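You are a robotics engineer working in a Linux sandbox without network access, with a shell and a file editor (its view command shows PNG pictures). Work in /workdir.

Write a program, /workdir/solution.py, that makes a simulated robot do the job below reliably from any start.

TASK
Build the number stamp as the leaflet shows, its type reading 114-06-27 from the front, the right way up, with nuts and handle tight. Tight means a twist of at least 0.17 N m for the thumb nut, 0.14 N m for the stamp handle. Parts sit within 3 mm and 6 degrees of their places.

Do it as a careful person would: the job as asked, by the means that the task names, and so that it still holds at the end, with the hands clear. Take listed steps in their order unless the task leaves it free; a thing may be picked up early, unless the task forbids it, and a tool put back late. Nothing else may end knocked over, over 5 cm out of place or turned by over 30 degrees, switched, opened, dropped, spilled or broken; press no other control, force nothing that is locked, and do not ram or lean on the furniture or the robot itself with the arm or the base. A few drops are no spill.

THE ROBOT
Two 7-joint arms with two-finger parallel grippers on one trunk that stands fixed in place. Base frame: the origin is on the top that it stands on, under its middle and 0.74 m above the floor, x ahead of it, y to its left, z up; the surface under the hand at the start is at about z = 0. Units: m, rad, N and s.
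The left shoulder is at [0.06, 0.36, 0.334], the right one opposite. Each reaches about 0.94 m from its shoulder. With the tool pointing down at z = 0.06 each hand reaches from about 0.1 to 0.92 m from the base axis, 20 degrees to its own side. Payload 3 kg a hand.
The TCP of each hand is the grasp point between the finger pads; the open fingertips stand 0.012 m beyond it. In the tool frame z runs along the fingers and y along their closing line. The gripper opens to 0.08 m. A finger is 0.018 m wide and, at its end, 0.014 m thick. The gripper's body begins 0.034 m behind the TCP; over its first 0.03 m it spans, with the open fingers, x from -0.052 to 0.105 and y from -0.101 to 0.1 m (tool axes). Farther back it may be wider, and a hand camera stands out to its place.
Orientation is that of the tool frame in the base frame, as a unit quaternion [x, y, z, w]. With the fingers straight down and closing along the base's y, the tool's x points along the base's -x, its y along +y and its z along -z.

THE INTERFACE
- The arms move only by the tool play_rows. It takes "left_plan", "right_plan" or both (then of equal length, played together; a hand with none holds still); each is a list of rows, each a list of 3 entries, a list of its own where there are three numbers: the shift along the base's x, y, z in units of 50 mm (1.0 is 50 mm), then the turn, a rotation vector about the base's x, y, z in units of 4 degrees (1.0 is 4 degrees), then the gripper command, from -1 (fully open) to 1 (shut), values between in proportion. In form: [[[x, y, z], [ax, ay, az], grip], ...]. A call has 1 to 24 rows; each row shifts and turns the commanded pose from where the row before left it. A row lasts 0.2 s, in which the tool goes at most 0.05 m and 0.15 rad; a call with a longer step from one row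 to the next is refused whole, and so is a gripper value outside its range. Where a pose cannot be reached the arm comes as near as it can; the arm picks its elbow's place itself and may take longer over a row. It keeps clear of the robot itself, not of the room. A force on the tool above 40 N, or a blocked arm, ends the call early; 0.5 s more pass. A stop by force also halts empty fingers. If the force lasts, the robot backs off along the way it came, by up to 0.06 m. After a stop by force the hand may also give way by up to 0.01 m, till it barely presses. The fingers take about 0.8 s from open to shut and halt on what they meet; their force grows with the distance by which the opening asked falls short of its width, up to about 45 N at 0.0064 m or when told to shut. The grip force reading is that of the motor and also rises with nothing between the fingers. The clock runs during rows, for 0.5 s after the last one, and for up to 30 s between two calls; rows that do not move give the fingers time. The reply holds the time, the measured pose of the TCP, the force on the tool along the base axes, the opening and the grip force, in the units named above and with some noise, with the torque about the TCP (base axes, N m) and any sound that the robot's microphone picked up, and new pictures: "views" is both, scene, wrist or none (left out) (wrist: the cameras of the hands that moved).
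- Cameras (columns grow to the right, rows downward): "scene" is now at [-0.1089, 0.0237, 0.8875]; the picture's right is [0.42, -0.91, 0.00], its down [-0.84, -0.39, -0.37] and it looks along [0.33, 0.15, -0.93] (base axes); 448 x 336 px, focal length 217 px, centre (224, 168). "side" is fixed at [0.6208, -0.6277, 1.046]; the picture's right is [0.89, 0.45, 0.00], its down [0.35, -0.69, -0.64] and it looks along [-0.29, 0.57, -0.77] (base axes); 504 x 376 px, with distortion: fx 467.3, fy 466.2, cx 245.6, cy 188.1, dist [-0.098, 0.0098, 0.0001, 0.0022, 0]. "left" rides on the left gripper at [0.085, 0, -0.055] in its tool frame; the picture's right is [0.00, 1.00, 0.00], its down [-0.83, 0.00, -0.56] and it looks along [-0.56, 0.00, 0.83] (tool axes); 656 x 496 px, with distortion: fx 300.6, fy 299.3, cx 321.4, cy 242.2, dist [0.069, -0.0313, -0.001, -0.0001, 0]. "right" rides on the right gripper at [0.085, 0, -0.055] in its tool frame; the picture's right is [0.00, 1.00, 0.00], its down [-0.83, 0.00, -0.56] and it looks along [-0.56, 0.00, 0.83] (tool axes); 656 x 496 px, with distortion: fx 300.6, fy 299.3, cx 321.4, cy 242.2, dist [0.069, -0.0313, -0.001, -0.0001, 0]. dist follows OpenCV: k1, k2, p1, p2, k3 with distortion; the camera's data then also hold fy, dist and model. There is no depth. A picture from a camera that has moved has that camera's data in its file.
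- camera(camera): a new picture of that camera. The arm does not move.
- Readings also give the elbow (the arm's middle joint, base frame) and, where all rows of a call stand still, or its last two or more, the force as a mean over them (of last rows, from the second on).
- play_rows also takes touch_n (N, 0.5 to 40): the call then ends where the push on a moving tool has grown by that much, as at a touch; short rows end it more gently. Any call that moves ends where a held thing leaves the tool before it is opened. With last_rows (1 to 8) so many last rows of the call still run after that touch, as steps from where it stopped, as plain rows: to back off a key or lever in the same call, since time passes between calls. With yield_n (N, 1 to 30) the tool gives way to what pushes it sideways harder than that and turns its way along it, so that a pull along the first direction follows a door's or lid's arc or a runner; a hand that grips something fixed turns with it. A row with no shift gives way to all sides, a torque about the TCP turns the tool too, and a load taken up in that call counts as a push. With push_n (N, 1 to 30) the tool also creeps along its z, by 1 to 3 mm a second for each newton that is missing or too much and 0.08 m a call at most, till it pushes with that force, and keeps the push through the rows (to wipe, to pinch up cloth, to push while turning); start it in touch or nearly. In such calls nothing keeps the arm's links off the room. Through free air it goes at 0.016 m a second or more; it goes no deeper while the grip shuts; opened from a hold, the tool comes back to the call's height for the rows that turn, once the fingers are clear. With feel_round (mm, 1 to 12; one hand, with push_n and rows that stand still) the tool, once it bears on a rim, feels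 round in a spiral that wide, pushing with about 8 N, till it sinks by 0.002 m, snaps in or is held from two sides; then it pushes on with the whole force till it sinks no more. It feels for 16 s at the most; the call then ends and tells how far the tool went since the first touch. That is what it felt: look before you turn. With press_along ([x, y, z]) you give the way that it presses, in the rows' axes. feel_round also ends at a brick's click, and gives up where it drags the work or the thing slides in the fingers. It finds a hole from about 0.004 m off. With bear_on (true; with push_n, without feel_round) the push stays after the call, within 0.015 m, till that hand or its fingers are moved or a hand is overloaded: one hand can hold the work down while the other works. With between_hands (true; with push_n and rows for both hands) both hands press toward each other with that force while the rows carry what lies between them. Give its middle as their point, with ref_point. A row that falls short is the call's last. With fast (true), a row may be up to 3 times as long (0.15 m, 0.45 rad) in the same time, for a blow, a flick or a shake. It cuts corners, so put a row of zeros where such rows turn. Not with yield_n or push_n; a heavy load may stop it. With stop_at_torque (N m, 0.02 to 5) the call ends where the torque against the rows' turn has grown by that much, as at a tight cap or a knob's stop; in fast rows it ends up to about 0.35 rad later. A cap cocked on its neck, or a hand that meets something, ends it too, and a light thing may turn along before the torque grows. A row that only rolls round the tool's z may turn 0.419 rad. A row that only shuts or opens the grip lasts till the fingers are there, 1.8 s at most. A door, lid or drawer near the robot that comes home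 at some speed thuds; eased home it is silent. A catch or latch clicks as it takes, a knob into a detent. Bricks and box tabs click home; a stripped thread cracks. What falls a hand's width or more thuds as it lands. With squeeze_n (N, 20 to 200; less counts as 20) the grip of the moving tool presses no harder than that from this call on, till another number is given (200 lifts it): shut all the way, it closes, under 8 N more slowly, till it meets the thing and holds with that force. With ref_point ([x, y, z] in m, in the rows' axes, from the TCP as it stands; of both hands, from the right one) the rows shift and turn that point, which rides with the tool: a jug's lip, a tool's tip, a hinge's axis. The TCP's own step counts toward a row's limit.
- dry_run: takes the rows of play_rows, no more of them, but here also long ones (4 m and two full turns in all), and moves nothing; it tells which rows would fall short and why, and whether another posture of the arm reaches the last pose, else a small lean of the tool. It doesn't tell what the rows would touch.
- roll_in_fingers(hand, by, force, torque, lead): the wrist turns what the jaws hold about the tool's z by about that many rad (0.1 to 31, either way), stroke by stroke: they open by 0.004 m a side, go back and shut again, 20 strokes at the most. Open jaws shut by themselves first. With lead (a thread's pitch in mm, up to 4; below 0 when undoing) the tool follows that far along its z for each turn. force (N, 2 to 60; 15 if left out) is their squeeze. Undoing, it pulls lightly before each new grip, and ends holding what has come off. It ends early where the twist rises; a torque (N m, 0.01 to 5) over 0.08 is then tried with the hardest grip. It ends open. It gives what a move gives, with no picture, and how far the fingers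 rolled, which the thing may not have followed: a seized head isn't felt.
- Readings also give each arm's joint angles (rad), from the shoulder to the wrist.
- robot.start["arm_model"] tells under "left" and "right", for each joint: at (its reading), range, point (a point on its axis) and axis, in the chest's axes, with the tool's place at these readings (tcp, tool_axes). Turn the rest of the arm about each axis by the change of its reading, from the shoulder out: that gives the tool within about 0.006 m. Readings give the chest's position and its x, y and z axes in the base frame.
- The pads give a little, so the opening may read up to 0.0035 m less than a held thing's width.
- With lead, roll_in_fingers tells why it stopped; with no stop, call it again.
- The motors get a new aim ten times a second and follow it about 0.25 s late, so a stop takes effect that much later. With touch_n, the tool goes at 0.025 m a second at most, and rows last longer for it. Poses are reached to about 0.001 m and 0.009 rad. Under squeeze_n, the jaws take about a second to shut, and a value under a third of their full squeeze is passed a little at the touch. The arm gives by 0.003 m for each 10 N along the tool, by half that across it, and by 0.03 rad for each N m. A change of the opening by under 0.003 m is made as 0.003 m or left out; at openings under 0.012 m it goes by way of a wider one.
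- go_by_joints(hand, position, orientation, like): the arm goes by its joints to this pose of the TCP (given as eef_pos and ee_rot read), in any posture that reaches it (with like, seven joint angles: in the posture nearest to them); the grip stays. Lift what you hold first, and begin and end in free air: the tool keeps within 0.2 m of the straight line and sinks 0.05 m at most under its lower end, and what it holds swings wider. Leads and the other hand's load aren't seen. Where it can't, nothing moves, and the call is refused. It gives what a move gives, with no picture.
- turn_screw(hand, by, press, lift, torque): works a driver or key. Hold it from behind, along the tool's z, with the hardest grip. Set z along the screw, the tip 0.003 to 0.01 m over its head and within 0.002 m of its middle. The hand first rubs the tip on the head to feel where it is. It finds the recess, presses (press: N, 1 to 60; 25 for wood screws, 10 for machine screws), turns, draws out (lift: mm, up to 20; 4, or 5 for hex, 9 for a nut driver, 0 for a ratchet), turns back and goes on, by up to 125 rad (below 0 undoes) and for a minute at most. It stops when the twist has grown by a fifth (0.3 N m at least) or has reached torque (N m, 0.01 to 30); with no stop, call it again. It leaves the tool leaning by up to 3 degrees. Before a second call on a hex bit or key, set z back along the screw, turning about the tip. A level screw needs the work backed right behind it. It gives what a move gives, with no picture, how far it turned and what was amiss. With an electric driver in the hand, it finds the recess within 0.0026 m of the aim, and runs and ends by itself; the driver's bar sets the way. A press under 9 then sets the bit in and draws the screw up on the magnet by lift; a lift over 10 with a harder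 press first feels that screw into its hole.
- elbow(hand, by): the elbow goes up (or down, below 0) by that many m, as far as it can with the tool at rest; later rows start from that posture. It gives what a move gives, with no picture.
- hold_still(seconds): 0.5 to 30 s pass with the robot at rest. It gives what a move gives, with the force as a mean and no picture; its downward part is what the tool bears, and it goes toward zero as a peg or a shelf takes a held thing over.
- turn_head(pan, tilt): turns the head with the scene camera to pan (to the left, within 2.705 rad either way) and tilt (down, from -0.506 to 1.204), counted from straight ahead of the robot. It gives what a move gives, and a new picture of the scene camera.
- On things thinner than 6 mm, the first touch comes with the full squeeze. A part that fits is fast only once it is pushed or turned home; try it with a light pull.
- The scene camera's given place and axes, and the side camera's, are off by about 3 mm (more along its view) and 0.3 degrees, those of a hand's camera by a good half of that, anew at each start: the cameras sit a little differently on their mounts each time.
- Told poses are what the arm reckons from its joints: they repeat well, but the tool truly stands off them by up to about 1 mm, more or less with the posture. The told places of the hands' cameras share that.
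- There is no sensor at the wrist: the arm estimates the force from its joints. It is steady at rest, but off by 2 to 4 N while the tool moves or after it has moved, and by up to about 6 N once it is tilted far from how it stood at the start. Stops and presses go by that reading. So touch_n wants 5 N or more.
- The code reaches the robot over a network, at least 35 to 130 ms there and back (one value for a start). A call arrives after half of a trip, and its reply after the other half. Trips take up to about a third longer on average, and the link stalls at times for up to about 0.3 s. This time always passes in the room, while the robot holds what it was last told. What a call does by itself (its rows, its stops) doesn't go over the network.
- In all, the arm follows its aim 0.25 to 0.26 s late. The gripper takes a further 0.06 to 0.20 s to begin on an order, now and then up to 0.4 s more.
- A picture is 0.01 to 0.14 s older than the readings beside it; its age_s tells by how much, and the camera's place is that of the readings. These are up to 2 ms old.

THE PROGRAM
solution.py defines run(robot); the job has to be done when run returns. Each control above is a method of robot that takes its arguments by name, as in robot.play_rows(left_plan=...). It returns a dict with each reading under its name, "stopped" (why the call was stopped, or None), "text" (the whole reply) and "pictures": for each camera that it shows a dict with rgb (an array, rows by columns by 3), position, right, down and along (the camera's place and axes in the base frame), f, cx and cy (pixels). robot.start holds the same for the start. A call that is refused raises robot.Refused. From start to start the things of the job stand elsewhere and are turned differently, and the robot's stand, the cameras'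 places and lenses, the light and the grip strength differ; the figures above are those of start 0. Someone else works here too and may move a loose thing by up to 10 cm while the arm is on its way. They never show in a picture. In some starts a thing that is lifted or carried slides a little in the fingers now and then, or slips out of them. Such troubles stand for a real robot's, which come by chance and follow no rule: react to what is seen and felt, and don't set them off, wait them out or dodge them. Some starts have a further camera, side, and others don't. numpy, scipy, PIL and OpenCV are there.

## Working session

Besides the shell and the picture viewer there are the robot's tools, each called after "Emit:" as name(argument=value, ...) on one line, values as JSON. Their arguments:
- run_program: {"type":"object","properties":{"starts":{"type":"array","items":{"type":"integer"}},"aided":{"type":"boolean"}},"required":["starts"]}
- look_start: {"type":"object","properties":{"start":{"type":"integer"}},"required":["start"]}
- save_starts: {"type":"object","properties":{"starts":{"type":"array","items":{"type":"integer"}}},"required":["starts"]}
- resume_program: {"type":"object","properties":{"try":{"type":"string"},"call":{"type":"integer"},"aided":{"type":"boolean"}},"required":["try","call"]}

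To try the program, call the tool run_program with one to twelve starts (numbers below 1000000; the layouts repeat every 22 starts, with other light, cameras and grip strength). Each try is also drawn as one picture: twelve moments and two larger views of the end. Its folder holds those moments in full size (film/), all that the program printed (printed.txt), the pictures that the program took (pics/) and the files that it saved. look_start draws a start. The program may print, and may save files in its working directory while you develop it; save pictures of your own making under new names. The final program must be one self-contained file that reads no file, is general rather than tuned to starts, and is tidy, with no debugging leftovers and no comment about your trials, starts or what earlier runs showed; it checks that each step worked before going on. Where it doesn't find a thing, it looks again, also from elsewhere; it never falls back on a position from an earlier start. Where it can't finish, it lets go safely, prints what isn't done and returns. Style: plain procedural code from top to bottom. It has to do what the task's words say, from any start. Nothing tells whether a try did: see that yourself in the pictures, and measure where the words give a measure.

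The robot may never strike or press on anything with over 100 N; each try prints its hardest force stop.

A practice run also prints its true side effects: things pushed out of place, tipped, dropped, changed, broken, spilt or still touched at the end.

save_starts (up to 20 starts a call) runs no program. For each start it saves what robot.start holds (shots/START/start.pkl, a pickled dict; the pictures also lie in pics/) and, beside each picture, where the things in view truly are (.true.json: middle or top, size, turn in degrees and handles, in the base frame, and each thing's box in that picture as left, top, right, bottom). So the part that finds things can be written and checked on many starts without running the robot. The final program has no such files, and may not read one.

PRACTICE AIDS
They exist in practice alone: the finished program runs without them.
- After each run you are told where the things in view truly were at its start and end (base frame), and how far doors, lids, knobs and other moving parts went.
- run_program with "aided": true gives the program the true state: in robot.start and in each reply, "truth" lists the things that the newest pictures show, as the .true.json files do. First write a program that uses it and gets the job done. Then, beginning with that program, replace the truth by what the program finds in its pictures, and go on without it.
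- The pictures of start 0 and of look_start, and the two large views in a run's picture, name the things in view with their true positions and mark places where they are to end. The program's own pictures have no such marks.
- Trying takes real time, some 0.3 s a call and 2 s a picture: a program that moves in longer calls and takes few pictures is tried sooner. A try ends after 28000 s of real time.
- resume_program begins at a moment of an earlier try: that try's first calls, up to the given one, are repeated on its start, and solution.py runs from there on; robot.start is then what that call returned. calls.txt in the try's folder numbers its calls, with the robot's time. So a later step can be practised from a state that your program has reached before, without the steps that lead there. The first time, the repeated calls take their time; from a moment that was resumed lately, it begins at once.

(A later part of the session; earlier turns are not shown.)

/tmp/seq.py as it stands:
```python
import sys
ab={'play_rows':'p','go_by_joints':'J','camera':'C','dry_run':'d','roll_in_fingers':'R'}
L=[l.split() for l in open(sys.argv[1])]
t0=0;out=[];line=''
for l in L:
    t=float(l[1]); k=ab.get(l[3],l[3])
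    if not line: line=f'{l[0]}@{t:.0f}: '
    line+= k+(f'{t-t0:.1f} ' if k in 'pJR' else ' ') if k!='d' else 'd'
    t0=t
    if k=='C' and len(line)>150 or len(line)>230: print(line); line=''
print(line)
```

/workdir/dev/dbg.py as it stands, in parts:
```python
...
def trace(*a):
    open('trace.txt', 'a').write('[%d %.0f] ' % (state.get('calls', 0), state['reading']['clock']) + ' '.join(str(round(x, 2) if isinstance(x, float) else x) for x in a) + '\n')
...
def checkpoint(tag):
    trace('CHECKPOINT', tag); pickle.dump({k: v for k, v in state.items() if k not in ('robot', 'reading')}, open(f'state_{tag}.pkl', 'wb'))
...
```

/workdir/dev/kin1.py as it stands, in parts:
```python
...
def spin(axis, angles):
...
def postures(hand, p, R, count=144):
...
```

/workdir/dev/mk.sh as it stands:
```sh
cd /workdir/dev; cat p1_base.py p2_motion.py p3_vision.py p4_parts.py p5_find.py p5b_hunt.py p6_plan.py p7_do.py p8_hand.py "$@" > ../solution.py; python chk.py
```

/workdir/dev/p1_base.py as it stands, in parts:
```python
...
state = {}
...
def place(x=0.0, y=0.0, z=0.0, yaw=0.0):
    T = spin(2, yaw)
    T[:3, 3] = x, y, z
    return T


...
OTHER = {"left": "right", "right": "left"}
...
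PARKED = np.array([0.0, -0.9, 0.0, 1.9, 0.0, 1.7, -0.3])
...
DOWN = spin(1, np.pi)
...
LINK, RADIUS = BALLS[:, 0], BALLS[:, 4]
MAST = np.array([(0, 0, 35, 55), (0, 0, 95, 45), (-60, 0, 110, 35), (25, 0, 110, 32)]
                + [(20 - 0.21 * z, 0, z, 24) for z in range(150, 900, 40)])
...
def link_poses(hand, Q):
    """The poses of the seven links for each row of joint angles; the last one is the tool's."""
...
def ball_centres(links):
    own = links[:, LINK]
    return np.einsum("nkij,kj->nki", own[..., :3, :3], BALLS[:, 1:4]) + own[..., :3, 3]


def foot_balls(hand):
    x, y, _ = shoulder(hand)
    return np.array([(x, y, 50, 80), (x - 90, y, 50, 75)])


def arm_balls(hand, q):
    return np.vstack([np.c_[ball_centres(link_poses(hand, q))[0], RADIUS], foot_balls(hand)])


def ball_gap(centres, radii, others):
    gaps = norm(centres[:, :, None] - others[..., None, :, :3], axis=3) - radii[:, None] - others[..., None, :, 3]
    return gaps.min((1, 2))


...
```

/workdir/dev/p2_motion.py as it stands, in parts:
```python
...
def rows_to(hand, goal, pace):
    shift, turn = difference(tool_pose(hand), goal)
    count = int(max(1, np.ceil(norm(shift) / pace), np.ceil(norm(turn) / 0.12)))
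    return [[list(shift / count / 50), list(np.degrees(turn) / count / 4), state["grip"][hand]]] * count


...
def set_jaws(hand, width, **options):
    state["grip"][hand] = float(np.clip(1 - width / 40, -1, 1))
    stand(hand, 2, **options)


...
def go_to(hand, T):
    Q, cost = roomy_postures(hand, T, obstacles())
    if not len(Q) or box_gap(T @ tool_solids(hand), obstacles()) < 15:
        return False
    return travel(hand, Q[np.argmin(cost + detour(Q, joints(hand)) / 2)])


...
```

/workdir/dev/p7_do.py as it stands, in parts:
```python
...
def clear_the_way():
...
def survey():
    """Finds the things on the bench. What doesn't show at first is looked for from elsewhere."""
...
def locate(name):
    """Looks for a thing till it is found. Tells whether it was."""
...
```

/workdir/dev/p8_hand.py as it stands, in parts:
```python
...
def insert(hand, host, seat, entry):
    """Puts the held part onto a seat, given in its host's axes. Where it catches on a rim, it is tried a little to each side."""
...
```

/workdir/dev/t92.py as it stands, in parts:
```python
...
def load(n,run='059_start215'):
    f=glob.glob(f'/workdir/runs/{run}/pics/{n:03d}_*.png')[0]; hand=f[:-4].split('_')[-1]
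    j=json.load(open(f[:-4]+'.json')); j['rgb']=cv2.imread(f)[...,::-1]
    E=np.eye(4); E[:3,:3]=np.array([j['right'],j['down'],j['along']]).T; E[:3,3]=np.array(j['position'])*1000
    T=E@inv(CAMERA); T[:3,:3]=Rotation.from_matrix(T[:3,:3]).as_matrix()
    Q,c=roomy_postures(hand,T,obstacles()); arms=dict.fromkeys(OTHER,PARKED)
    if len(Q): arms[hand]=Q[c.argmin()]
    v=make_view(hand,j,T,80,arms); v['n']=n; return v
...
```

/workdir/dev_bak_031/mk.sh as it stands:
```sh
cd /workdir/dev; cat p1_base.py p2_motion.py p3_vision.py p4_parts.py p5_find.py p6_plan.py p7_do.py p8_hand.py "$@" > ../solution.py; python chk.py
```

```bash
cd /workdir; cp dev/solution_clean_v2.py solution.py; grep -v "find\|type" runs/060_start215/trace.txt | cut -c1-330
```

```text
[4 5] refused left [-0.12 -0.39  0.    2.44  0.    1.09 -0.12] [ 0.  -0.9  0.   1.9  0.   1.7 -0.3] [480. 410. 345.] [310. 360. 722.]
[6 9] refused right [ 0.46 -0.15  0.12  2.21  0.02  1.08  0.56] [ 0.  -0.9  0.   1.9  0.   1.7 -0.3] [480. -88. 345.] [ 310. -360.  722.]
[15 21] mount left [ 3.   -0.32 -1.21] 0.9930748
[30 37] mount right [ 3.78  1.44 -3.68] 0.97887367
[42 66] CHECKPOINT survey
[44 71] refused left [ 0.27 -0.09  0.04  2.71  1.68  0.72  0.75] [ 0.  -0.9  0.   1.9  0.   1.7 -0.3] [447. 162. 182.] [310. 360. 722.]
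[47 78] refused right [ 1.07 -0.2  -0.43  2.52 -1.15  0.43 -0.63] [ 1.76  0.39 -1.05  2.82 -2.6  -0.55 -0.7 ] [472. -50. 291.] [ 149. -258.   90.]
[48 80] refused right [ 1.33  0.09 -0.66  2.67 -1.87 -0.05 -0.68] [ 1.76  0.39 -1.05  2.82 -2.6  -0.55 -0.7 ] [306. -56. 120.] [ 149. -258.   90.]
[49 82] refused right [ 1.52  0.23 -0.83  2.74 -2.26 -0.3  -0.66] [ 1.76  0.39 -1.05  2.82 -2.6  -0.55 -0.7 ] [ 210. -140.   76.] [ 149. -258.   90.]
[51 83] refused right [ 1.77  0.22 -1.04  2.72 -2.56 -0.43 -0.41] [ 1.76  0.39 -1.05  2.82 -2.6  -0.55 -0.7 ] [ 195. -170.  100.] [ 149. -258.   90.]
[53 85] refused right [ 1.94  0.22 -1.19  2.76 -2.72 -0.55 -0.38] [ 1.76  0.39 -1.05  2.82 -2.6  -0.55 -0.7 ] [ 172. -214.  115.] [ 149. -258.   90.]
[54 85] no hover 20 0
[54 85] refused right [ 1.94  0.22 -1.19  2.76 -2.72 -0.55 -0.38] [ 1.98  0.42 -1.13  2.82 -2.64 -0.53 -0.88] [ 172. -214.  115.] [ 149. -258.   90.]
[56 87] refused right [ 2.19  0.16 -1.07  2.58 -2.58 -0.48 -0.53] [ 1.98  0.42 -1.13  2.82 -2.64 -0.53 -0.88] [128. -65. 135.] [ 149. -258.   90.]
[58 88] refused right [ 2.02  0.1  -1.11  2.56 -2.69 -0.48 -0.78] [ 1.98  0.42 -1.13  2.82 -2.64 -0.53 -0.88] [202. -83. 150.] [ 149. -258.   90.]
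[59 88] no hover 20 20
[59 88] refused right [ 2.02  0.1  -1.11  2.56 -2.69 -0.48 -0.78] [ 1.49  0.32 -0.92  2.82 -2.6  -0.54 -0.48] [202. -83. 150.] [ 149. -258.   90.]
[60 90] refused right [ 1.72  0.2  -0.98  2.69 -2.66 -0.51 -0.61] [ 1.49  0.32 -0.92  2.82 -2.6  -0.54 -0.48] [ 191. -176.  111.] [ 149. -258.   90.]
[62 92] refused right [ 1.61  0.1  -1.04  2.63 -2.71 -0.47 -0.7 ] [ 1.49  0.32 -0.92  2.82 -2.6  -0.54 -0.48] [ 256. -171.  133.] [ 149. -258.   90.]
[64 93] refused right [ 1.45 -0.07 -1.13  2.79 -2.54 -0.48 -0.59] [ 1.49  0.32 -0.92  2.82 -2.6  -0.54 -0.48] [ 228. -188.  147.] [ 149. -258.   90.]
[65 93] no hover 20 -20
[65 93] no hover 20 40
[65 93] no hover 20 -40
[65 93] no hover 28 0
[65 93] no hover 28 20
[65 93] no hover 28 -20
[65 93] no hover 28 40
[65 93] no hover 28 -40
[65 93] RESULT None
```

```bash
cd /workdir/dev; cat > x17.py <<'E'

def build():
    clear_the_way()
    old = pickle.load(open('/workdir/runs/060_start215/state_survey.pkl', 'rb'))
    state.update({k: old[k] for k in ('places', 'signs', 'bench')})
    hand='left'
    set_jaws(hand, 35)
    def comps(Q):
        centres = ball_centres(link_poses(hand, Q)); inner = LINK <= 1
        return np.array([ball_gap(centres[:, ~inner], RADIUS[~inner], arm_balls(OTHER[hand], PARKED)[:-2]) - 42, ball_gap(centres[:, ~inner], RADIUS[~inner], foot_balls(OTHER[hand])), ball_gap(centres[:, ~inner], RADIUS[~inner], MAST) - 20]).T
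    away=np.radians(49)
    for tilt,da in ((20,0),(20,-30),(20,30),(0,0),(0,-30),(10,-60),(28,0)):
        def pose(r,z): return place(60+r*np.cos(away),-360+r*np.sin(away),z,away+np.radians(da+180))@spin(1,-np.radians(tilt))@DOWN
        if not go_to(hand, pose(185,100)): trace('no hover',tilt,da); continue
        for r in (150,130,115,100,92):
            T=pose(r,18); Q=postures(hand,T); c=comps(Q) if len(Q) else np.zeros((1,2))-99
            text=state['robot'].dry_run(left_plan=rows_to(hand,T,8))['text']
            trace(tilt,da,r,c[c.min(1).argmax()].round(),text[:330].replace('\n',' '))
    return 'reach test only'
E
sh mk.sh p9_job.py dbg.py x17.py
```

```text
(no output)
```

Emit:
run_program(starts=[215], aided=true)

```text
start 215: the program ran to its end; ended at 45 s after 62 calls; force stops 0; side effects: none; picture: runs/061_start215/film.png
truly, at the start (base frame, m): stamp frame middle [0.378, -0.035, 0.023], turned 116.0 degrees; number type middle [0.257, 0.336, 0.023], turned -97.0 degrees; number type middle [0.307, 0.284, 0.023], turned -97.0 degrees; number type middle [0.19, 0.252, 0.023], turned -97.0 degrees; dash type middle [0.318, 0.375, 0.023], turned -97.0 degrees; number type middle [0.207, 0.389, 0.023], turned -97.0 degrees; number type middle [0.246, 0.245, 0.023], turned -97.0 degrees; dash type middle [0.196, 0.297, 0.023], turned -97.0 degrees; number type middle [0.312, 0.329, 0.023], turned -97.0 degrees; number type middle [0.262, 0.382, 0.023], turned -97.0 degrees; stamp cover middle [0.183, -0.179, 0.015], turned -99.0 degrees; thumb nut middle [0.431, -0.19, 0.008], turned -76.0 degrees; thumb nut middle [0.402, -0.241, 0.008], turned -108.0 degrees; stamp handle middle [0.411, -0.322, 0.018], turned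 -147.0 degrees; stamp leaflet middle [0.594, 0.058, 0.133], turned -87.0 degrees; spare type middle [0.301, 0.238, 0.023], turned -97.0 degrees
truly, at the end (base frame, m): stamp frame middle [0.378, -0.035, 0.023], turned 116.0 degrees; number type middle [0.257, 0.336, 0.023], turned -97.0 degrees; number type middle [0.307, 0.284, 0.023], turned -97.0 degrees; number type middle [0.19, 0.252, 0.023], turned -97.0 degrees; dash type middle [0.318, 0.375, 0.023], turned -97.0 degrees; number type middle [0.207, 0.389, 0.023], turned -97.0 degrees; number type middle [0.246, 0.245, 0.023], turned -97.0 degrees; dash type middle [0.196, 0.297, 0.023], turned -97.0 degrees; number type middle [0.312, 0.329, 0.023], turned -97.0 degrees; number type middle [0.262, 0.382, 0.023], turned -97.0 degrees; stamp cover middle [0.183, -0.179, 0.015], turned -99.0 degrees; thumb nut middle [0.431, -0.19, 0.008], turned -76.0 degrees; thumb nut middle [0.402, -0.241, 0.008], turned -108.0 degrees; stamp handle middle [0.411, -0.322, 0.018], turned -147.0 degrees
Not done: reach test only.
```

```bash
cd /workdir; cp dev/solution_clean_v2.py solution.py; grep -v "find\|type" runs/061_start215/trace.txt | cut -c1-360
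```

```text
[4 5] refused left [-0.12 -0.39  0.    2.44  0.    1.09 -0.12] [ 0.  -0.9  0.   1.9  0.   1.7 -0.3] [480. 410. 344.] [310. 360. 722.]
[6 9] refused right [ 0.46 -0.15  0.12  2.21  0.02  1.08  0.56] [ 0.  -0.9  0.   1.9  0.   1.7 -0.3] [480. -88. 344.] [ 310. -360.  722.]
[12 19] 20 0 150 [ 44.  55. 100.] every row is in reach
[13 19] 20 0 130 [26. 35. 83.] left hand would fall short: row 12, 13 (row 12: the arm would meet the robot's body; short by 0.005 m and 0.0 rad; no clear posture reaches the last pose from here; it does with the tool turned by [-0.262, -0.017, 0.07] rad about the base axes)
[14 19] 20 0 115 [13. 21. 93.] left hand would fall short: row 10, 11, 12, 13, 14 (row 10: the arm would meet the robot's body; short by 0.004 m and 0.0 rad; no clear posture reaches the last pose from here; it does with the tool turned by [-0.506, -0.017, 0.122] rad about the base axes)
[15 19] 20 0 100 [ -1.   6. 106.] left hand would fall short: row 9, 10, 11, 12, 13, 14, 15 (row 9: the arm would meet the robot's body; short by 0.006 m and 0.0 rad; no clear posture reaches the last pose from here)
[16 19] 20 0 92 [ -9.  -1. 128.] left hand would fall short: row 9, 10, 11, 12, 13, 14, 15, 16 (row 9: the arm would meet the robot's body; short by 0.007 m and 0.0 rad; no clear posture reaches the last pose from here)
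[18 21] 20 -30 150 [ 35.  38. 127.] every row is in reach
[19 21] 20 -30 130 [ 18.  19. 130.] left hand would fall short: row 11, 12, 13 (row 11: the arm would meet the robot's body; short by 0.007 m and 0.0 rad; no clear posture reaches the last pose from here; it does with the tool turned by [-0.227, 0.122, 0.07] rad about the base axes)
[20 21] 20 -30 115 [  6.   5. 133.] left hand would fall short: row 9, 10, 11, 12, 13, 14 (row 9: the arm would meet the other arm; short by 0.004 m and 0.0 rad; no clear posture reaches the last pose from here; it does with the tool turned by [-0.175, 0.489, 0.0] rad about the base axes)
[21 21] 20 -30 100 [ -6.  -8. 138.] left hand would fall short: row 8, 9, 10, 11, 12, 13, 14, 15 (row 8: the arm would meet the robot's body; short by 0.007 m and 0.0 rad; no clear posture reaches the last pose from here)
[22 21] 20 -30 92 [-13. -16. 140.] left hand would fall short: row 8, 9, 10, 11, 12, 13, 14, 15, 16 (row 8: the arm would meet the robot's body; short by 0.005 m and 0.0 rad; no clear posture reaches the last pose from here)
[24 24] 20 30 150 [ 35.  38. 124.] every row is in reach
[25 24] 20 30 130 [18. 19. 90.] left hand would fall short: row 11, 12, 13 (row 11: the arm would meet the robot's body; short by 0.006 m and 0.0 rad; no clear posture reaches the last pose from here; it does with the tool turned by [-0.262, 0.052, 0.0] rad about the base axes)
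[26 24] 20 30 115 [6. 5. 6.] left hand would fall short: row 10, 11, 12, 13, 14 (row 10: the arm would meet the robot's body; short by 0.008 m and 0.0 rad; no clear posture reaches the last pose from here; it does with the tool turned by [-0.506, 0.105, 0.0] rad about the base axes)
[27 24] 20 30 100 [ -6.  -8. 125.] left hand would fall short: row 9, 10, 11, 12, 13, 14, 15 (row 9: the arm would meet the robot's body; short by 0.008 m and 0.0 rad; no clear posture reaches the last pose from here)
[28 24] 20 30 92 [-13. -16.  54.] left hand would fall short: row 8, 9, 10, 11, 12, 13, 14, 15, 16 (row 8: the arm would meet the robot's body; short by 0.004 m and 0.0 rad; no clear posture reaches the last pose from here)
[30 27] 0 0 150 [-16.  31. 121.] left hand would fall short: row 11, 12 (row 11: the arm would meet the robot's body; short by 0.007 m and 0.0 rad; no clear posture reaches the last pose from here; it does with the tool turned by [-0.262, -0.017, 0.0] rad about the base axes)
[31 27] 0 0 130 [-29.  12. 129.] left hand would fall short: row 7, 8, 9, 10, 11, 12, 13 (row 7: the arm would meet the robot's body; short by 0.004 m and 0.0 rad; no clear posture reaches the last pose from here; it does with the tool turned by [-0.401, 0.349, 0.0] rad about the base axes)
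[32 27] 0 0 115 [-38.  -2. 136.] left hand would fall short: row 6, 7, 8, 9, 10, 11, 12, 13, 14 (row 6: the arm would meet the robot's body; short by 0.004 m and 0.0 rad; no clear posture reaches the last pose from here)
[33 27] 0 0 100 [-49. -16. 144.] left hand would fall short: row 6, 7, 8, 9, 10, 11, 12, 13, 14, 15 (row 6: the arm would meet the robot's body; short by 0.008 m and 0.0 rad; no clear posture reaches the last pose from here)
[34 27] 0 0 92 [-57. -23.   3.] left hand would fall short: row 6, 7, 8, 9, 10, 11, 12, 13, 14, 15, 16 (row 6: the arm would meet the robot's body; short by 0.008 m and 0.0 rad; no clear posture reaches the last pose from here)
[37 30] 0 -30 150 [-16.  23. 120.] left hand would fall short: row 10, 11, 12 (row 10: the arm would meet the robot's body; short by 0.004 m and 0.0 rad; no clear posture reaches the last pose from here; it does with the tool turned by [-0.227, 0.122, 0.0] rad about the base axes)
[38 30] 0 -30 130 [-29.   6. 125.] left hand would fall short: row 8, 9, 10, 11, 12, 13 (row 8: the arm would meet the robot's body; short by 0.008 m and 0.0 rad; no clear posture reaches the last pose from here; it does with the tool turned by [-0.471, 0.227, 0.0] rad about the base axes)
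[39 30] 0 -30 115 [-38.  -5. 130.] left hand would fall short: row 6, 7, 8, 9, 10, 11, 12, 13, 14 (row 6: the arm would meet the robot's body; short by 0.004 m and 0.0 rad; no clear posture reaches the last pose from here)
[40 30] 0 -30 100 [-49. -16. 135.] left hand would fall short: row 6, 7, 8, 9, 10, 11, 12, 13, 14, 15 (row 6: the arm would meet the robot's body; short by 0.008 m and 0.0 rad; no clear posture reaches the last pose from here)
[41 30] 0 -30 92 [-57. -23. 102.] left hand would fall short: row 6, 7, 8, 9, 10, 11, 12, 13, 14, 15, 16 (row 6: the arm would meet the robot's body; short by 0.008 m and 0.0 rad; no clear posture reaches the last pose from here)
[42 32] refused left [ 0.58  0.62  0.8   2.02 -0.6   0.75 -1.2 ] [ 1.31  0.51  0.02  1.99  0.22  0.73 -2.17] [ 181. -221.  119.] [ 181. -220.  100.]
[43 34] refused left [ 0.95  0.57  0.41  2.   -0.18  0.74 -1.69] [ 1.31  0.51  0.02  1.99  0.22  0.73 -2.17] [ 174. -207.   84.] [ 181. -220.  100.]
[46 35] 10 -60 150 [-17.  -5. 129.] left hand would fall short: row 1, 2, 3, 4, 5, 6, 7, 8, 9, 10, 11, 12 (row 1: the arm would meet the robot's body; short by 0.006 m and 0.0 rad; no clear posture reaches the last pose from here; it does with the tool turned by [-0.297, 0.436, 0.07] rad about the base axes)
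[47 35] 10 -60 130 [-33. -21. 153.] left hand would fall short: row 1, 2, 3, 4, 5, 6, 7, 8, 9, 10, 11, 12, 13 (row 1: the arm would meet the robot's body; short by 0.007 m and 0.0 rad; no clear posture reaches the last pose from here)
[48 35] 10 -60 115 [-44. -33. -34.] left hand would fall short: row 1, 2, 3, 4, 5, 6, 7, 8, 9, 10, 11, 12, 13, 14 (row 1: the arm would meet the robot's body; short by 0.007 m and 0.0 rad; no clear posture reaches the last pose from here)
[49 35] 10 -60 100 [-55. -43. -30.] left hand would fall short: row 1, 2, 3, 4, 5, 6, 7, 8, 9, 10, 11, 12, 13, 14, 15 (row 1: the arm would meet the robot's body; short by 0.007 m and 0.0 rad; no clear posture reaches the last pose from here)
[50 35] 10 -60 92 [-60. -47. -28.] left hand would fall short: row 1, 2, 3, 4, 5, 6, 7, 8, 9, 10, 11, 12, 13, 14, 15, 16 (row 1: the arm would meet the robot's body; short by 0.007 m and 0.0 rad; no clear posture reaches the last pose from here)
[52 38] 28 0 150 [ 55.  59. 103.] every row is in reach
[53 38] 28 0 130 [36. 40. 93.] every row is in reach
[54 38] 28 0 115 [ 23.  26. 112.] left hand would fall short: row 12, 13, 14 (row 12: the arm would meet the robot's body; short by 0.008 m and 0.0 rad; no clear posture reaches the last pose from here; it does with the tool turned by [-0.192, 0.175, 0.0] rad about the base axes)
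[55 38] 28 0 100 [ 10.  12. 105.] left hand would fall short: row 11, 12, 13, 14, 15 (row 11: the arm would meet the other arm; short by 0.008 m and 0.0 rad; no clear posture reaches the last pose from here; it does with the tool turned by [-0.401, 0.349, 0.0] rad about the base axes)
[56 38] 28 0 92 [  3.   4. 119.] left hand would fall short: row 10, 11, 12, 13, 14, 15, 16 (row 10: the arm would meet the robot's body; short by 0.004 m and 0.0 rad; no clear posture reaches the last pose from here)
[56 38] RESULT reach test only
```

```bash
cd /workdir/dev; sh mk.sh p9_job.py dbg.py; cat tr.sh
```

```text
d=${1:-$(ls -dt /workdir/runs/* | head -1)}; case $d in /*) ;; *) d=/workdir/runs/$d;; esac; echo $d
grep -v -e 'STOP play_rows stopped in row.*changed by as much' -e 'travel True' -e '] refused' -e '] mount' -e '] colour' -e '] find' -e '] type' $d/trace.txt | sed -e 's/left joints allow[^/]*//; s/right joints allow[^/]*//; s/the force on the tool changed by as much as was asked.*/TOUCH/; s/  */ /g; s/\[ /[/g; s/ \]/]/g'
```

Emit:
run_program(starts=[215,209])

```text
start 215: the program ran to its end; ended at 1094 s after 832 calls; force stops 0; side effects: none; picture: runs/062_start215/film.png
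truly, at the start (base frame, m): stamp frame middle [0.378, -0.035, 0.023], turned 116.0 degrees; number type middle [0.257, 0.336, 0.023], turned -97.0 degrees; number type middle [0.307, 0.284, 0.023], turned -97.0 degrees; number type middle [0.19, 0.252, 0.023], turned -97.0 degrees; dash type middle [0.318, 0.375, 0.023], turned -97.0 degrees; number type middle [0.207, 0.389, 0.023], turned -97.0 degrees; number type middle [0.246, 0.245, 0.023], turned -97.0 degrees; dash type middle [0.196, 0.297, 0.023], turned -97.0 degrees; number type middle [0.312, 0.329, 0.023], turned -97.0 degrees; number type middle [0.262, 0.382, 0.023], turned -97.0 degrees; stamp cover middle [0.183, -0.179, 0.015], turned -99.0 degrees; thumb nut middle [0.431, -0.19, 0.008], turned -76.0 degrees; thumb nut middle [0.402, -0.241, 0.008], turned -108.0 degrees; stamp handle middle [0.411, -0.322, 0.018], turned -147.0 degrees; stamp leaflet middle [0.594, 0.058, 0.133], turned -87.0 degrees; spare type middle [0.301, 0.238, 0.023], turned -97.0 degrees
truly, at the end (base frame, m): stamp frame middle [0.238, -0.001, 0.04], turned -90.0 degrees; number type middle [0.244, 0.071, 0.033], turned -90.0 degrees; number type middle [0.244, 0.053, 0.033], turned -90.0 degrees; number type middle [0.244, 0.035, 0.033], turned -90.0 degrees; dash type middle [0.245, -0.037, 0.033], turned -90.0 degrees; number type middle [0.245, -0.001, 0.033], turned -90.0 degrees; number type middle [0.245, -0.019, 0.033], turned -90.0 degrees; dash type middle [0.245, 0.017, 0.033], turned -90.0 degrees; number type middle [0.245, -0.055, 0.033], turned -90.0 degrees; number type middle [0.246, -0.073, 0.033], turned -90.0 degrees; stamp cover middle [0.245, -0.001, 0.058], turned -90.0 degrees; thumb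 nut middle [0.245, 0.099, 0.064], turned 97.0 degrees; thumb nut middle [0.245, -0.101, 0.064], turned 6.0 degrees; stamp handle middle [0.245, -0.001, 0.078], turned -153.0 degrees
The stamp is built and reads 114-06-27.

start 209: the program ran to its end; ended at 1273 s after 868 calls; force stops 0; side effects: none; picture: runs/062_start209/film.png
truly, at the start (base frame, m): stamp frame middle [0.184, -0.245, 0.023], turned 96.0 degrees; number type middle [0.263, 0.294, 0.023], turned -74.0 degrees; number type middle [0.329, 0.265, 0.023], turned -74.0 degrees; number type middle [0.235, 0.19, 0.023], turned -74.0 degrees; dash type middle [0.304, 0.353, 0.023], turned -74.0 degrees; number type middle [0.196, 0.322, 0.023], turned -74.0 degrees; number type middle [0.288, 0.205, 0.023], turned -74.0 degrees; dash type middle [0.222, 0.234, 0.023], turned -74.0 degrees; number type middle [0.316, 0.309, 0.023], turned -74.0 degrees; number type middle [0.25, 0.338, 0.023], turned -74.0 degrees; stamp cover middle [0.3, -0.294, 0.02], turned -79.0 degrees; thumb nut middle [0.375, -0.114, 0.008], turned 68.0 degrees; thumb nut middle [0.404, -0.235, 0.008], turned -79.0 degrees; stamp handle middle [0.398, -0.313, 0.018], turned 28.0 degrees; stamp leaflet middle [0.573, -0.047, 0.133], turned -90.0 degrees; spare type middle [0.342, 0.221, 0.023], turned -74.0 degrees
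truly, at the end (base frame, m): stamp frame middle [0.238, 0.0, 0.04], turned -90.0 degrees; number type middle [0.244, 0.072, 0.033], turned -90.0 degrees; number type middle [0.245, 0.054, 0.033], turned -89.0 degrees; number type middle [0.245, 0.036, 0.033], turned -90.0 degrees; dash type middle [0.245, -0.036, 0.033], turned -90.0 degrees; number type middle [0.245, 0.0, 0.033], turned -90.0 degrees; number type middle [0.245, -0.018, 0.033], turned -90.0 degrees; dash type middle [0.245, 0.018, 0.033], turned -90.0 degrees; number type middle [0.246, -0.054, 0.033], turned -90.0 degrees; number type middle [0.246, -0.072, 0.033], turned -90.0 degrees; stamp cover middle [0.245, -0.001, 0.058], turned -90.0 degrees; thumb nut middle [0.246, -0.1, 0.064], turned -179.0 degrees; thumb nut middle [0.244, 0.1, 0.064], turned 100.0 degrees; stamp handle middle [0.245, -0.001, 0.078], turned -59.0 degrees
The stamp is built and reads 114-06-27.
```

```bash
cd /workdir; cp dev/solution_clean_v2.py solution.py; for s in 215 209; do echo "== $s"; grep -E "LOST|FORCESTOP|RESULT|no plan|hunt|not sighted|bad grip|relay|CHECKPOINT|STOP go_by" runs/062_start$s/trace.txt | cut -c1-260; done
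```

```text
== 215
[42 68] CHECKPOINT survey
[76 109] CHECKPOINT frame
[94 134] ===== type 5 1 relay 0->0 right 3.73 [-0.   -1.   -0.    0.   -0.94  0.   -0.34  0.    0.34  0.   -0.94 33.35] 30 30 [257.68 336.01   5.  ]
[167 226] ===== type 3 4 relay 0->0 right 3.57 [ 0.    1.   -0.    0.    0.98 -0.   -0.17  0.   -0.17  0.   -0.98 32.38] 30 30 [190.96 252.23   5.  ]
[212 282] ===== type 2 - relay 0->0 right 5.02 [ 0.    1.   -0.    0.    0.94 -0.   -0.34  0.   -0.34  0.   -0.94 33.35] 30 30 [196.35 297.82   5.  ]
[257 337] ===== type 0 0 relay 0->0 left 5.56 [ 0.    1.   -0.    0.    0.94 -0.   -0.34  0.   -0.34  0.   -0.94 33.35] 30 30 [207.82 388.43   5.  ]
[420 550] CHECKPOINT type
[420 550] ===== cover None relay 13->0 left 2.94 [-1.   0.   0.   0.   0.   1.   0.   0.  -0.   0.  -1.  12.5] 46 46 [ 185.6  -178.66    6.8 ]
[467 611] CHECKPOINT cover
[694 947] CHECKPOINT nuts
[801 1088] RESULT None
== 209
[42 68] CHECKPOINT survey
[69 110] CHECKPOINT frame
[175 230] ===== type 0 0 relay 0->0 left 5.77 [ 0.    1.   -0.    0.    0.94 -0.   -0.34  0.   -0.34  0.   -0.94 33.35] 30 30 [194.83 321.81   5.  ]
[183 246] ===== type 0 0 relay 0->0 left 8.63 [-0.64  0.   -0.77  0.    0.    1.    0.    0.    0.77  0.   -0.64 39.61] 36 36 [194.97 321.8    5.  ]
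[192 260] no plan type 0 [  0.27   0.96   0.   194.97  -0.96   0.27   0.   321.8    0.     0.     1.     5.  ]
[207 312] ===== type 0 0 relay 0->0 left 5.74 [ 0.    1.   -0.    0.    0.94 -0.   -0.34  0.   -0.34  0.   -0.94 33.35] 30 30 [195.75 322.28   5.  ]
[244 362] STOP go_by_joints stopped (left hand): the held thing left the tool; the commanded pose is now the measured one
[244 365] LOST type 0 0.0 [290.   -4.8 103.1]
[251 378] hunt type 0 0 [58, 59, 60] [(1.94, array([302., -56.,  11.])), (0.26, array([293.,  39.,  19.])), (0.23, array([293., -23.,  12.]))]
[259 399] ===== type 0 0 relay 89->90 left 1.07 [ 0.99  0.   -0.14  0.56 -0.14  0.   -0.99  3.96  0.    1.    0.   18.  ] 52.0 52.0 [298.16 -38.03   9.91]
[285 471] hunt type 0 0 [69, 70, 71] [(1.97, array([361.,  -0.,  11.])), (0.27, array([ 208., -105.,   25.])), (0.25, array([ 264., -101.,   21.]))]
[293 491] ===== type 0 0 relay 87->0 left 3.25 [-0.   -1.   -0.    0.   -0.56  0.   -0.83  8.29  0.83  0.   -0.56 34.59] 30 30 [352.31  15.17   9.82]
[320 542] hunt type 0 0 [80, 81, 82] [(1.86, array([360.,  -1.,  18.])), (0.41, array([247.,  29.,  46.])), (0.38, array([249.,   0.,  45.]))]
[439 708] ===== type 4 7 relay 0->0 left 3.48 [ 0.94 -0.   -0.34  0.   -0.   -1.    0.    0.   -0.34  0.   -0.94 33.35] 36 36 [249.35 337.67   5.  ]
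[487 777] CHECKPOINT type
[515 806] CHECKPOINT cover
[741 1138] CHECKPOINT nuts
[844 1266] RESULT None
```

```bash
cd /workdir/dev; cat > x18.py <<'E'

def build():
    clear_the_way()
    survey(); checkpoint('survey')
    state['missing']['nut 3'] = place(285, -150); state['taken'].add('nut 3')
    return 'search test only, found: %s' % locate('nut 3')
E
sh mk.sh p9_job.py dbg.py x18.py; python /tmp/seq.py ../runs/059_start215/calls.txt | awk -F@ '$1<690' | cut -c1-250
```

```text
1@2: p1.6 p1.2 p1.1 p1.4 J1.6 J2.0 J1.6 J1.4 J2.8 p1.6 C p1.4 C p1.4 C C J1.5 C J1.9 C J2.0 C J2.2 J2.1 p1.6 C p1.4 C p1.5 C C J2.4 C J2.5 C J10.8 J3.2 J2.2 C 
40@62: J5.0 J4.2 C J5.2 C p1.5 J4.7 C dp2.0 C p1.3 p1.0 p1.5 p1.2 C p1.6 J4.6 C dp2.0 C dp0.8 p2.1 p1.9 p1.2 p1.3 C p2.7 J2.6 J1.9 J1.4 dJ1.3 dJ1.1 dp2.3 J3.2 J2.0 J1.6 dJ1.3 dJ1.2 dp5.0 J3.2 J1.7 J2.3 J3.0 J1.7 C 
94@143: dp1.8 C p1.3 p1.0 p1.4 p1.3 C p1.5 J2.4 C dp1.3 J1.2 p1.9 C J3.1 C J3.9 C J8.8 C J3.2 C J3.8 C J4.9 C p24.9 J2.7 J2.8 J1.0 C J1.2 p1.7 C J6.0 C 
132@231: J3.8 C J5.2 J2.6 C J3.1 C J3.6 C J4.8 C p30.1 J2.5 C dp2.1 C p1.2 p1.1 p1.4 p1.2 C p1.6 J1.4 C dp1.8 p2.3 p1.2 p1.7 J1.6 p1.4 C J3.1 C J4.0 C 
169@321: J9.0 C J3.1 C J3.8 C J5.0 C p6.2 J3.9 C dp2.0 C p1.3 p1.1 p1.3 p1.2 C p1.7 J4.4 J2.1 C dp1.9 p2.2 p1.4 p1.7 J2.4 p1.6 C J3.1 C J3.9 C J8.8 C J3.2 C 
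208@394: J3.9 C J5.1 C p4.2 J4.4 C dp2.0 C p1.3 p1.0 p1.4 p1.3 C p1.7 J4.0 C dp1.7 C dp0.8 p3.9 p1.1 p1.2 p1.4 C p1.3 J1.1 J2.0 C dp1.8 C p1.2 p1.1 p1.2 p1.2 C 
248@446: p1.4 J1.8 J1.5 C dp2.0 C dp0.8 p4.1 p1.8 p1.2 p1.3 C p5.5 J1.2 J1.8 C dp1.8 C p1.3 p1.0 p1.5 p1.2 C p1.5 J1.3 J2.1 C dp2.2 p2.5 p1.2 p1.4 p1.4 J3.3 C 
286@494: dp2.0 C p1.3 p1.1 p1.6 p1.2 C p1.7 J1.4 C dp1.8 C dp0.9 p3.8 p2.3 p1.3 p1.2 C p5.2 J2.7 J1.8 C dp1.8 C p1.3 p1.0 p1.2 p1.3 C p1.6 J2.0 J1.8 C 
323@539: dp2.2 p2.8 p1.2 p1.4 p1.3 J3.2 C dp2.0 C p1.3 p1.0 p1.5 p1.2 C p1.7 J1.8 C dp2.0 C dp0.8 p4.0 p2.0 p1.2 p1.3 C p5.0 J1.3 J2.0 J2.5 J2.5 J3.0 C 
359@591: dp1.9 C p1.2 p1.2 p1.3 p1.2 C p1.5 J3.7 J1.6 J1.4 J2.2 C dp2.1 p2.4 p1.3 p1.2 p1.3 J4.0 C dp2.0 C p1.5 p1.0 p1.5 p1.2 C p1.7 J1.9 C dp2.1 C dp0.8 p3.8 p2.1 p1.2 p1.0 C 
402@646: p2.3 p0.8 J2.8 J1.7 J1.4 J2.8 J1.5 C dp1.8 C p1.2 p1.1 p1.2 p1.2 C p1.4 J1.3 J1.9 C dp1.8 C dp0.9 p3.8 p1.6 p1.3 p1.0 C p2.6 J1.4 J1.9 J2.3 J3.0 J2.1 C 
439@694: dp1.8 C p1.6 p1.0 p1.5 p1.2 C p1.5 J1.3 J2.1 dp1.6 dp1.2 dp1.0 dp1.2 p1.6 C J4.1 C J3.9 C J5.3 J2.3 C J3.0 C J5.1 C J4.0 C p4.6 J5.1 C dp2.0 C 
479@756: p1.3 p1.0 p1.5 p1.2 C p1.7 J4.5 J2.2 C dp2.4 p2.1 p1.4 p1.5 J2.5 p1.5 C J6.2 C J3.9 C J5.7 C J6.1 C J3.9 C J4.3 C p4.1 J1.7 C dp2.0 C p1.3 p1.0 p1.4 p1.3 C 
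519@826: p1.7 J3.7 C dp2.0 C dp0.8 p4.0 p2.1 p1.3 p1.2 C p2.6 J1.4 J2.2 J3.2 J1.7 C dp1.9 C p1.3 p1.0 p1.4 p1.3 C p1.5 J3.2 C dp1.8 C dp0.9 p3.8 p2.0 p1.3 p1.2 C 
559@879: p2.4 J1.3 J1.9 J2.4 J2.8 J2.5 C dp1.9 C p1.3 p1.0 p1.4 p1.2 C p1.4 J1.6 J1.3 J4.0 C dp1.8 C dp0.9 p4.0 p1.6 p1.2 p1.0 C p1.5 J1.9 J3.5 C dp2.0 C 
596@928: p1.3 p1.0 p1.4 p1.3 C p1.7 J2.3 J1.0 C dp3.0 p2.5 p1.2 p1.6 J1.4 C p1.1 J1.2 C dp2.1 C p1.2 p1.1 p1.4 p1.2 C p1.6 J1.2 C dp1.0 C dp0.8 p3.2 p1.8 p1.3 p1.0 C 
636@974: p3.7 J1.5 J3.2 J3.0 C dp2.0 C p1.3 p1.1 p1.4 p1.2 C p1.6 J2.6 C dp1.5 C dp0.8 p2.3 dp3.0 dp3.0 p1.2 dp3.1 p0.8 p1.3 dp3.8 p2.0 dp3.1 p0.8 p1.4 dp3.1 p1.3 dp3.2 p0.8 p1.4 dp3.0 p1.2 dp3.0 p0.8 p1.5 dp3.0 p1.3 dp3.0 p0.9 p1.2 
```

Emit:
run_program(starts=[215,210], aided=true)

```text
start 215: the program ran to its end; ended at 1036 s after 554 calls; force stops 0; side effects: none; picture: runs/063_start215/film.png
truly, at the start (base frame, m): stamp frame middle [0.378, -0.035, 0.023], turned 116.0 degrees; number type middle [0.257, 0.336, 0.023], turned -97.0 degrees; number type middle [0.307, 0.284, 0.023], turned -97.0 degrees; number type middle [0.19, 0.252, 0.023], turned -97.0 degrees; dash type middle [0.318, 0.375, 0.023], turned -97.0 degrees; number type middle [0.207, 0.389, 0.023], turned -97.0 degrees; number type middle [0.246, 0.245, 0.023], turned -97.0 degrees; dash type middle [0.196, 0.297, 0.023], turned -97.0 degrees; number type middle [0.312, 0.329, 0.023], turned -97.0 degrees; number type middle [0.262, 0.382, 0.023], turned -97.0 degrees; stamp cover middle [0.183, -0.179, 0.015], turned -99.0 degrees; thumb nut middle [0.431, -0.19, 0.008], turned -76.0 degrees; thumb nut middle [0.402, -0.241, 0.008], turned -108.0 degrees; stamp handle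 middle [0.411, -0.322, 0.018], turned -147.0 degrees; stamp leaflet middle [0.594, 0.058, 0.133], turned -87.0 degrees; spare type middle [0.301, 0.238, 0.023], turned -97.0 degrees
truly, at the end (base frame, m): stamp frame middle [0.378, -0.035, 0.023], turned 116.0 degrees; number type middle [0.257, 0.336, 0.023], turned -97.0 degrees; number type middle [0.307, 0.284, 0.023], turned -97.0 degrees; number type middle [0.19, 0.252, 0.023], turned -97.0 degrees; dash type middle [0.318, 0.375, 0.023], turned -97.0 degrees; number type middle [0.207, 0.389, 0.023], turned -97.0 degrees; number type middle [0.246, 0.245, 0.023], turned -97.0 degrees; dash type middle [0.196, 0.297, 0.023], turned -97.0 degrees; number type middle [0.312, 0.329, 0.023], turned -97.0 degrees; number type middle [0.262, 0.382, 0.023], turned -97.0 degrees; stamp cover middle [0.183, -0.179, 0.015], turned -99.0 degrees; thumb nut middle [0.431, -0.19, 0.008], turned -76.0 degrees; thumb nut middle [0.402, -0.241, 0.008], turned -108.0 degrees; stamp handle middle [0.411, -0.322, 0.018], turned -147.0 degrees
Not done: search test only, found: False.

start 210: the program ran to its end; ended at 987 s after 523 calls; force stops 0; side effects: none; picture: runs/063_start210/film.png
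truly, at the start (base frame, m): stamp frame middle [0.119, -0.09, 0.023], turned 92.0 degrees; number type middle [0.334, 0.402, 0.023], turned -93.0 degrees; number type middle [0.387, 0.353, 0.023], turned -93.0 degrees; number type middle [0.273, 0.314, 0.023], turned -93.0 degrees; dash type middle [0.393, 0.445, 0.023], turned -93.0 degrees; number type middle [0.281, 0.452, 0.023], turned -93.0 degrees; number type middle [0.329, 0.31, 0.023], turned -93.0 degrees; dash type middle [0.276, 0.36, 0.023], turned -93.0 degrees; number type middle [0.39, 0.399, 0.023], turned -93.0 degrees; number type middle [0.337, 0.448, 0.023], turned -93.0 degrees; stamp cover middle [0.432, -0.295, 0.008], turned -86.0 degrees; thumb nut middle [0.32, 0.021, 0.008], turned -85.0 degrees; thumb nut middle [0.337, -0.088, 0.008], turned 146.0 degrees; stamp handle middle [0.302, -0.343, 0.018], turned 105.0 degrees; stamp leaflet middle [0.552, 0.147, 0.133], turned -91.0 degrees; spare type middle [0.332, 0.356, 0.023], turned -93.0 degrees
truly, at the end (base frame, m): stamp frame middle [0.119, -0.09, 0.023], turned 92.0 degrees; number type middle [0.334, 0.402, 0.023], turned -93.0 degrees; number type middle [0.387, 0.353, 0.023], turned -93.0 degrees; number type middle [0.273, 0.314, 0.023], turned -93.0 degrees; dash type middle [0.393, 0.445, 0.023], turned -93.0 degrees; number type middle [0.281, 0.452, 0.023], turned -93.0 degrees; number type middle [0.329, 0.31, 0.023], turned -93.0 degrees; dash type middle [0.276, 0.36, 0.023], turned -93.0 degrees; number type middle [0.39, 0.399, 0.023], turned -93.0 degrees; number type middle [0.337, 0.448, 0.023], turned -93.0 degrees; stamp cover middle [0.432, -0.295, 0.008], turned -86.0 degrees; thumb nut middle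 [0.32, 0.021, 0.008], turned -85.0 degrees; thumb nut middle [0.337, -0.088, 0.008], turned 146.0 degrees; stamp handle middle [0.302, -0.343, 0.018], turned 105.0 degrees
Not done: search test only, found: False.
```

```bash
cd /workdir; cp dev/solution_clean_v2.py solution.py; for s in 215 210; do echo "== $s"; grep -c refused runs/063_start$s/trace.txt;  grep -E "LOST|FORCESTOP|RESULT|no route|hunt|STOP" runs/063_start$s/trace.txt | cut -c1-260; done
```

```text
== 215
61
[51 84] hunt nut 3 0 [16, 17, 18] [(0.92, array([ 248., -142.,   10.])), (0.8, array([ 278., -306.,   11.])), (0.73, array([295., -40.,  14.]))]
[93 168] hunt nut 3 1 [31, 32, 33, 34, 35, 36, 37] [(0.64, array([247., 141.,   9.])), (0.63, array([ 246., -144.,    9.])), (0.44, array([250.,  99.,  20.]))]
[120 222] hunt nut 3 2 [46, 47] [(0.72, array([277.,  33.,  22.])), (0.72, array([ 270., -135.,   24.])), (0.71, array([278.,   5.,  23.]))]
[149 285] hunt nut 3 3 [60, 61] [(0.66, array([254., 145.,  13.])), (0.63, array([409., 306.,  11.])), (0.6, array([404., 383.,  11.]))]
[180 354] hunt nut 3 4 [74, 75] [(0.67, array([ 277., -270.,   13.])), (0.6, array([ 422., -197.,   23.])), (0.59, array([ 275., -312.,   10.]))]
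[216 441] hunt nut 3 5 [88, 89] [(0.63, array([401., 623.,  11.])), (0.62, array([421., 593.,  13.])), (0.61, array([405., 546.,  12.]))]
[245 509] hunt nut 3 6 [102, 103] [(1.2, array([ 381., -658.,   10.])), (0.87, array([ 267., -653.,   11.])), (0.64, array([ 271., -525.,   13.]))]
[276 583] hunt nut 3 7 [116, 117] [(0.77, array([238., 136.,  15.])), (0.67, array([ 246., -137.,   12.])), (0.52, array([122.,  26.,  11.]))]
[309 654] hunt nut 3 8 [126, 127] [(1.21, array([269., 154.,  12.])), (0.95, array([269., 207.,  10.]))]
[337 710] no route left [ 1.5   0.1  -1.11  2.67 -2.58 -0.52 -2.2 ] [-1.46  1.27  1.73  2.98 -1.28  1.46  0.46]
[347 740] hunt nut 3 9 [136, 137] [(1.14, array([ 241., -460.,   11.])), (1.05, array([ 239., -486.,   11.])), (1.05, array([ 249., -142.,   11.]))]
[385 832] hunt nut 3 10 [150, 151] [(1.1, array([247., 545.,  11.])), (1.01, array([236., 439.,  12.])), (0.87, array([252., 548.,  47.]))]
[461 950] hunt nut 3 11 [164, 165] [(1.19, array([ 232., -625.,   13.])), (1.18, array([ 251., -403.,   11.])), (1.17, array([ 246., -553.,   13.]))]
[491 1027] RESULT search test only, found: False
== 210
52
[47 67] hunt nut 3 0 [16, 17, 18] [(1.1, array([248., -46.,  10.])), (0.57, array([ 287., -319.,   28.])), (0.41, array([ 293., -262.,   20.]))]
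[80 131] hunt nut 3 1 [27, 28, 29, 30, 31, 32, 33] [(0.7, array([246., -42.,  10.])), (0.48, array([ 120., -554.,   12.])), (0.47, array([246., 242.,   9.]))]
[92 164] hunt nut 3 2 [38, 39] [(0.77, array([319.,  19.,  16.])), (0.74, array([254., -44.,  12.])), (0.66, array([278.,  11.,  24.]))]
[120 235] hunt nut 3 3 [52, 53] [(0.88, array([266., 238.,  20.])), (0.68, array([282., 283.,  24.])), (0.61, array([278., 329.,  47.]))]
[158 324] hunt nut 3 4 [66, 67] [(0.85, array([ 277., -231.,   13.])), (0.81, array([ 280., -267.,   14.])), (0.73, array([ 428., -295.,   10.]))]
[193 402] hunt nut 3 5 [80, 81] [(0.68, array([283., 487.,  12.])), (0.65, array([248., 740.,  14.])), (0.63, array([222., 742.,  13.]))]
[193 402] no route left [-0.47 -0.07  0.01  2.76  0.4   0.47  1.28] [-2.63  1.22  1.76  3.   -1.27  1.41  0.35]
[247 493] hunt nut 3 6 [94, 95] [(0.78, array([ 277., -537.,    9.])), (0.59, array([ 290., -348.,   45.])), (0.59, array([ 276., -469.,   11.]))]
[279 565] hunt nut 3 7 [108, 109] [(0.9, array([245., -44.,   9.])), (0.68, array([120.,  32.,  20.])), (0.63, array([115., -21.,  29.]))]
[315 640] hunt nut 3 8 [122, 123] [(1.01, array([247., 242.,   8.])), (0.92, array([292., 215.,  12.])), (0.81, array([258., 163.,  30.]))]
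[363 749] hunt nut 3 9 [136, 137] [(1.02, array([ 249., -486.,   12.])), (0.78, array([ 252., -458.,   40.])), (0.71, array([ 251., -457.,   12.]))]
[398 839] hunt nut 3 10 [150, 151] [(1.05, array([247., 416.,  18.])), (0.8, array([220., 393.,  10.]))]
[432 904] hunt nut 3 11 [160, 161] [(1.04, array([ 244., -542.,   14.])), (1.0, array([ 147., -555.,   11.])), (0.82, array([ 248., -553.,   44.]))]
[460 956] no route right [-1.7  -0.09  0.28  2.83 -2.64 -0.43 -1.89] [ 1.33  1.32 -1.65  2.97  1.27  1.33 -1.6 ]
[470 980] RESULT search test only, found: False
```

```bash
cd /workdir; cat > /tmp/ep.py <<'E'
import json,glob,numpy as np,sys,cv2
sys.path.insert(0,'/workdir/dev'); import solution_clean_v2 as S
ims=[]
for d in sorted(glob.glob(f'runs/{sys.argv[1]}_start*')):
    fs=sorted([f for f in glob.glob(d+'/pics/*.json') if 'true' not in f and ('left' in f or 'right' in f)],key=lambda f:int(f.split('/')[-1].split('_')[0]))
    s='';names=[]
    for f in fs:
        j=json.load(open(f)); E=np.eye(4); E[:3,:3]=np.array([j['right'],j['down'],j['along']]).T; E[:3,3]=np.array(j['position'])*1000
        T=E@np.linalg.inv(S.CAMERA)
        close=abs(T[2,3]-136)<4 and abs(E[2,2]+np.cos(0.42))<0.006 or T[2,3]>175
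        s+='S' if close else 'g' if T[2,3]<48 else '.'; names.append(f[:-5])
    print(d[-3:],s)
    import re
    for m in list(re.finditer('S{3,}',s)):
        if m.start()>14:
            for k in (m.start()-1,m.start()):
                im=cv2.resize(cv2.imread(names[k]+'.png')[60:430,120:530],(233,210),interpolation=cv2.INTER_AREA); cv2.putText(im,d[-3:]+' '+names[k].split('/')[-1],(3,14),0,0.5,(0,255,255),2); ims.append(im)
while len(ims)%6: ims.append(ims[0]*0)
cv2.imwrite('/tmp/e.png',np.vstack([np.hstack(ims[i:i+6]) for i in range(0,len(ims),6)])); print(len(ims))
E
python /tmp/ep.py 059
```

```text
203 SSSSSSSSSSSSSSSSS..gg..g....g.....g.....g...g.....g.....g.....g.......g.....g.....g.....gg....gg......SSSSSSS.....gg....gg..gg...
208 SSSSSSSSSSSSSSSSS..gg.....g.....g.....g.....g.....g..ggSSSSSSS...g.....g.....g.....g...SSS..g.....gg....gg....gg....gg...
209 SSSSSSSSSSSSSSSSS..ggSSSSSSS...g..g....g.....g.....g.....g.....gSSSSS.gg.SSSSSSS.gg.SSSSSSS.gg.....g.....g.....g.....g..gg.....gg....gg....ggSSSSSSS.gg.SSSSSSSSSSSSSSSSSSSSSSSSSS.gg.SSSSSSS.gg.SSSSSSS.ggSSSSSSS.gg.SSSSSSSSSSSSSSSSSSSSSSSSSS.gg.SSSSSSSSSSSSSSSSSS.gg.SSSSSSS.gg....gg...
210 SSSSSSSSSSSSSSSSS..gg.....g.....g.....g.....g.....g.....g.....g.....g.....g.....gg....gg....gSSSSSSS.gg....gg...
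211 SSSSSSSSSSSSSSSSS..gg.......g.....g.....g.....g.....g.....g.......g.....g.....g....gg...gg....gg...SSSSSSSSSSSSSS.gg..gg....gg...
212 SSSSSSSSSSSSSSSSS..gg..g....g.....g.....g.....g.....g...g.....g.....g.....g.....g.....gg....gg....gg....gg...
213 SSSSSSSSSSSSSSSSS..gg.....g.....g.....g.....g.....g.....g.....g...g.....g.....g....gg...gg....gg....gg....gg...
214 SSSSSSSSSSSSSSSSS..gg.....g.....g.....g.....g.....g.....g.....g.....g.....g.....gg....gg....gg....gg...
215 SSSSSSSSSSSSSSSSS..gg.....g.SSSSSSS.SSSSSSS.gg.SSSSSSS.gg.SSSSSSS..g.....g.....g...g.....g...g.....g..gg.....g.....gSSSSSSS.gg.SSSSSSS.gg.....g.....g....gg...gg....gg....ggSSSSSSSSSSSSSSSSSSSSSSSSSSSSSSSSSSSSSSSSSSSSSSSSSSSSSSSSSSSSSSSSSSSSSSSSSSSSSSSSSSSSSSSSSSSSSSSSSSSSSSSSSSSSSSSSSSSSSSSSSSSSSSSSSSSSSSSSSSSSSSSSSSSSSSSS.S
216 SSSSSSSSSSSSSSSSS..gg..g....g.....g.....g...g.....g...g.....g.....g.......g.....g.....g.....gg....gg....gg....gg..gg...
217 SSSSSSSSSSSSSSSSS..ggSSSSSSS..gg.....g.....g.....g...g.....g...g.....g..gg.....g.....g.....g.....g.......gg....gg....gg....gg...
218 SSSSSSSSSSSSSSSSS..gg.....g.....g.....g.....g.....g.....g.....g.......g.....g.....gg....gg..gg....gg..gg....gg...
54
```

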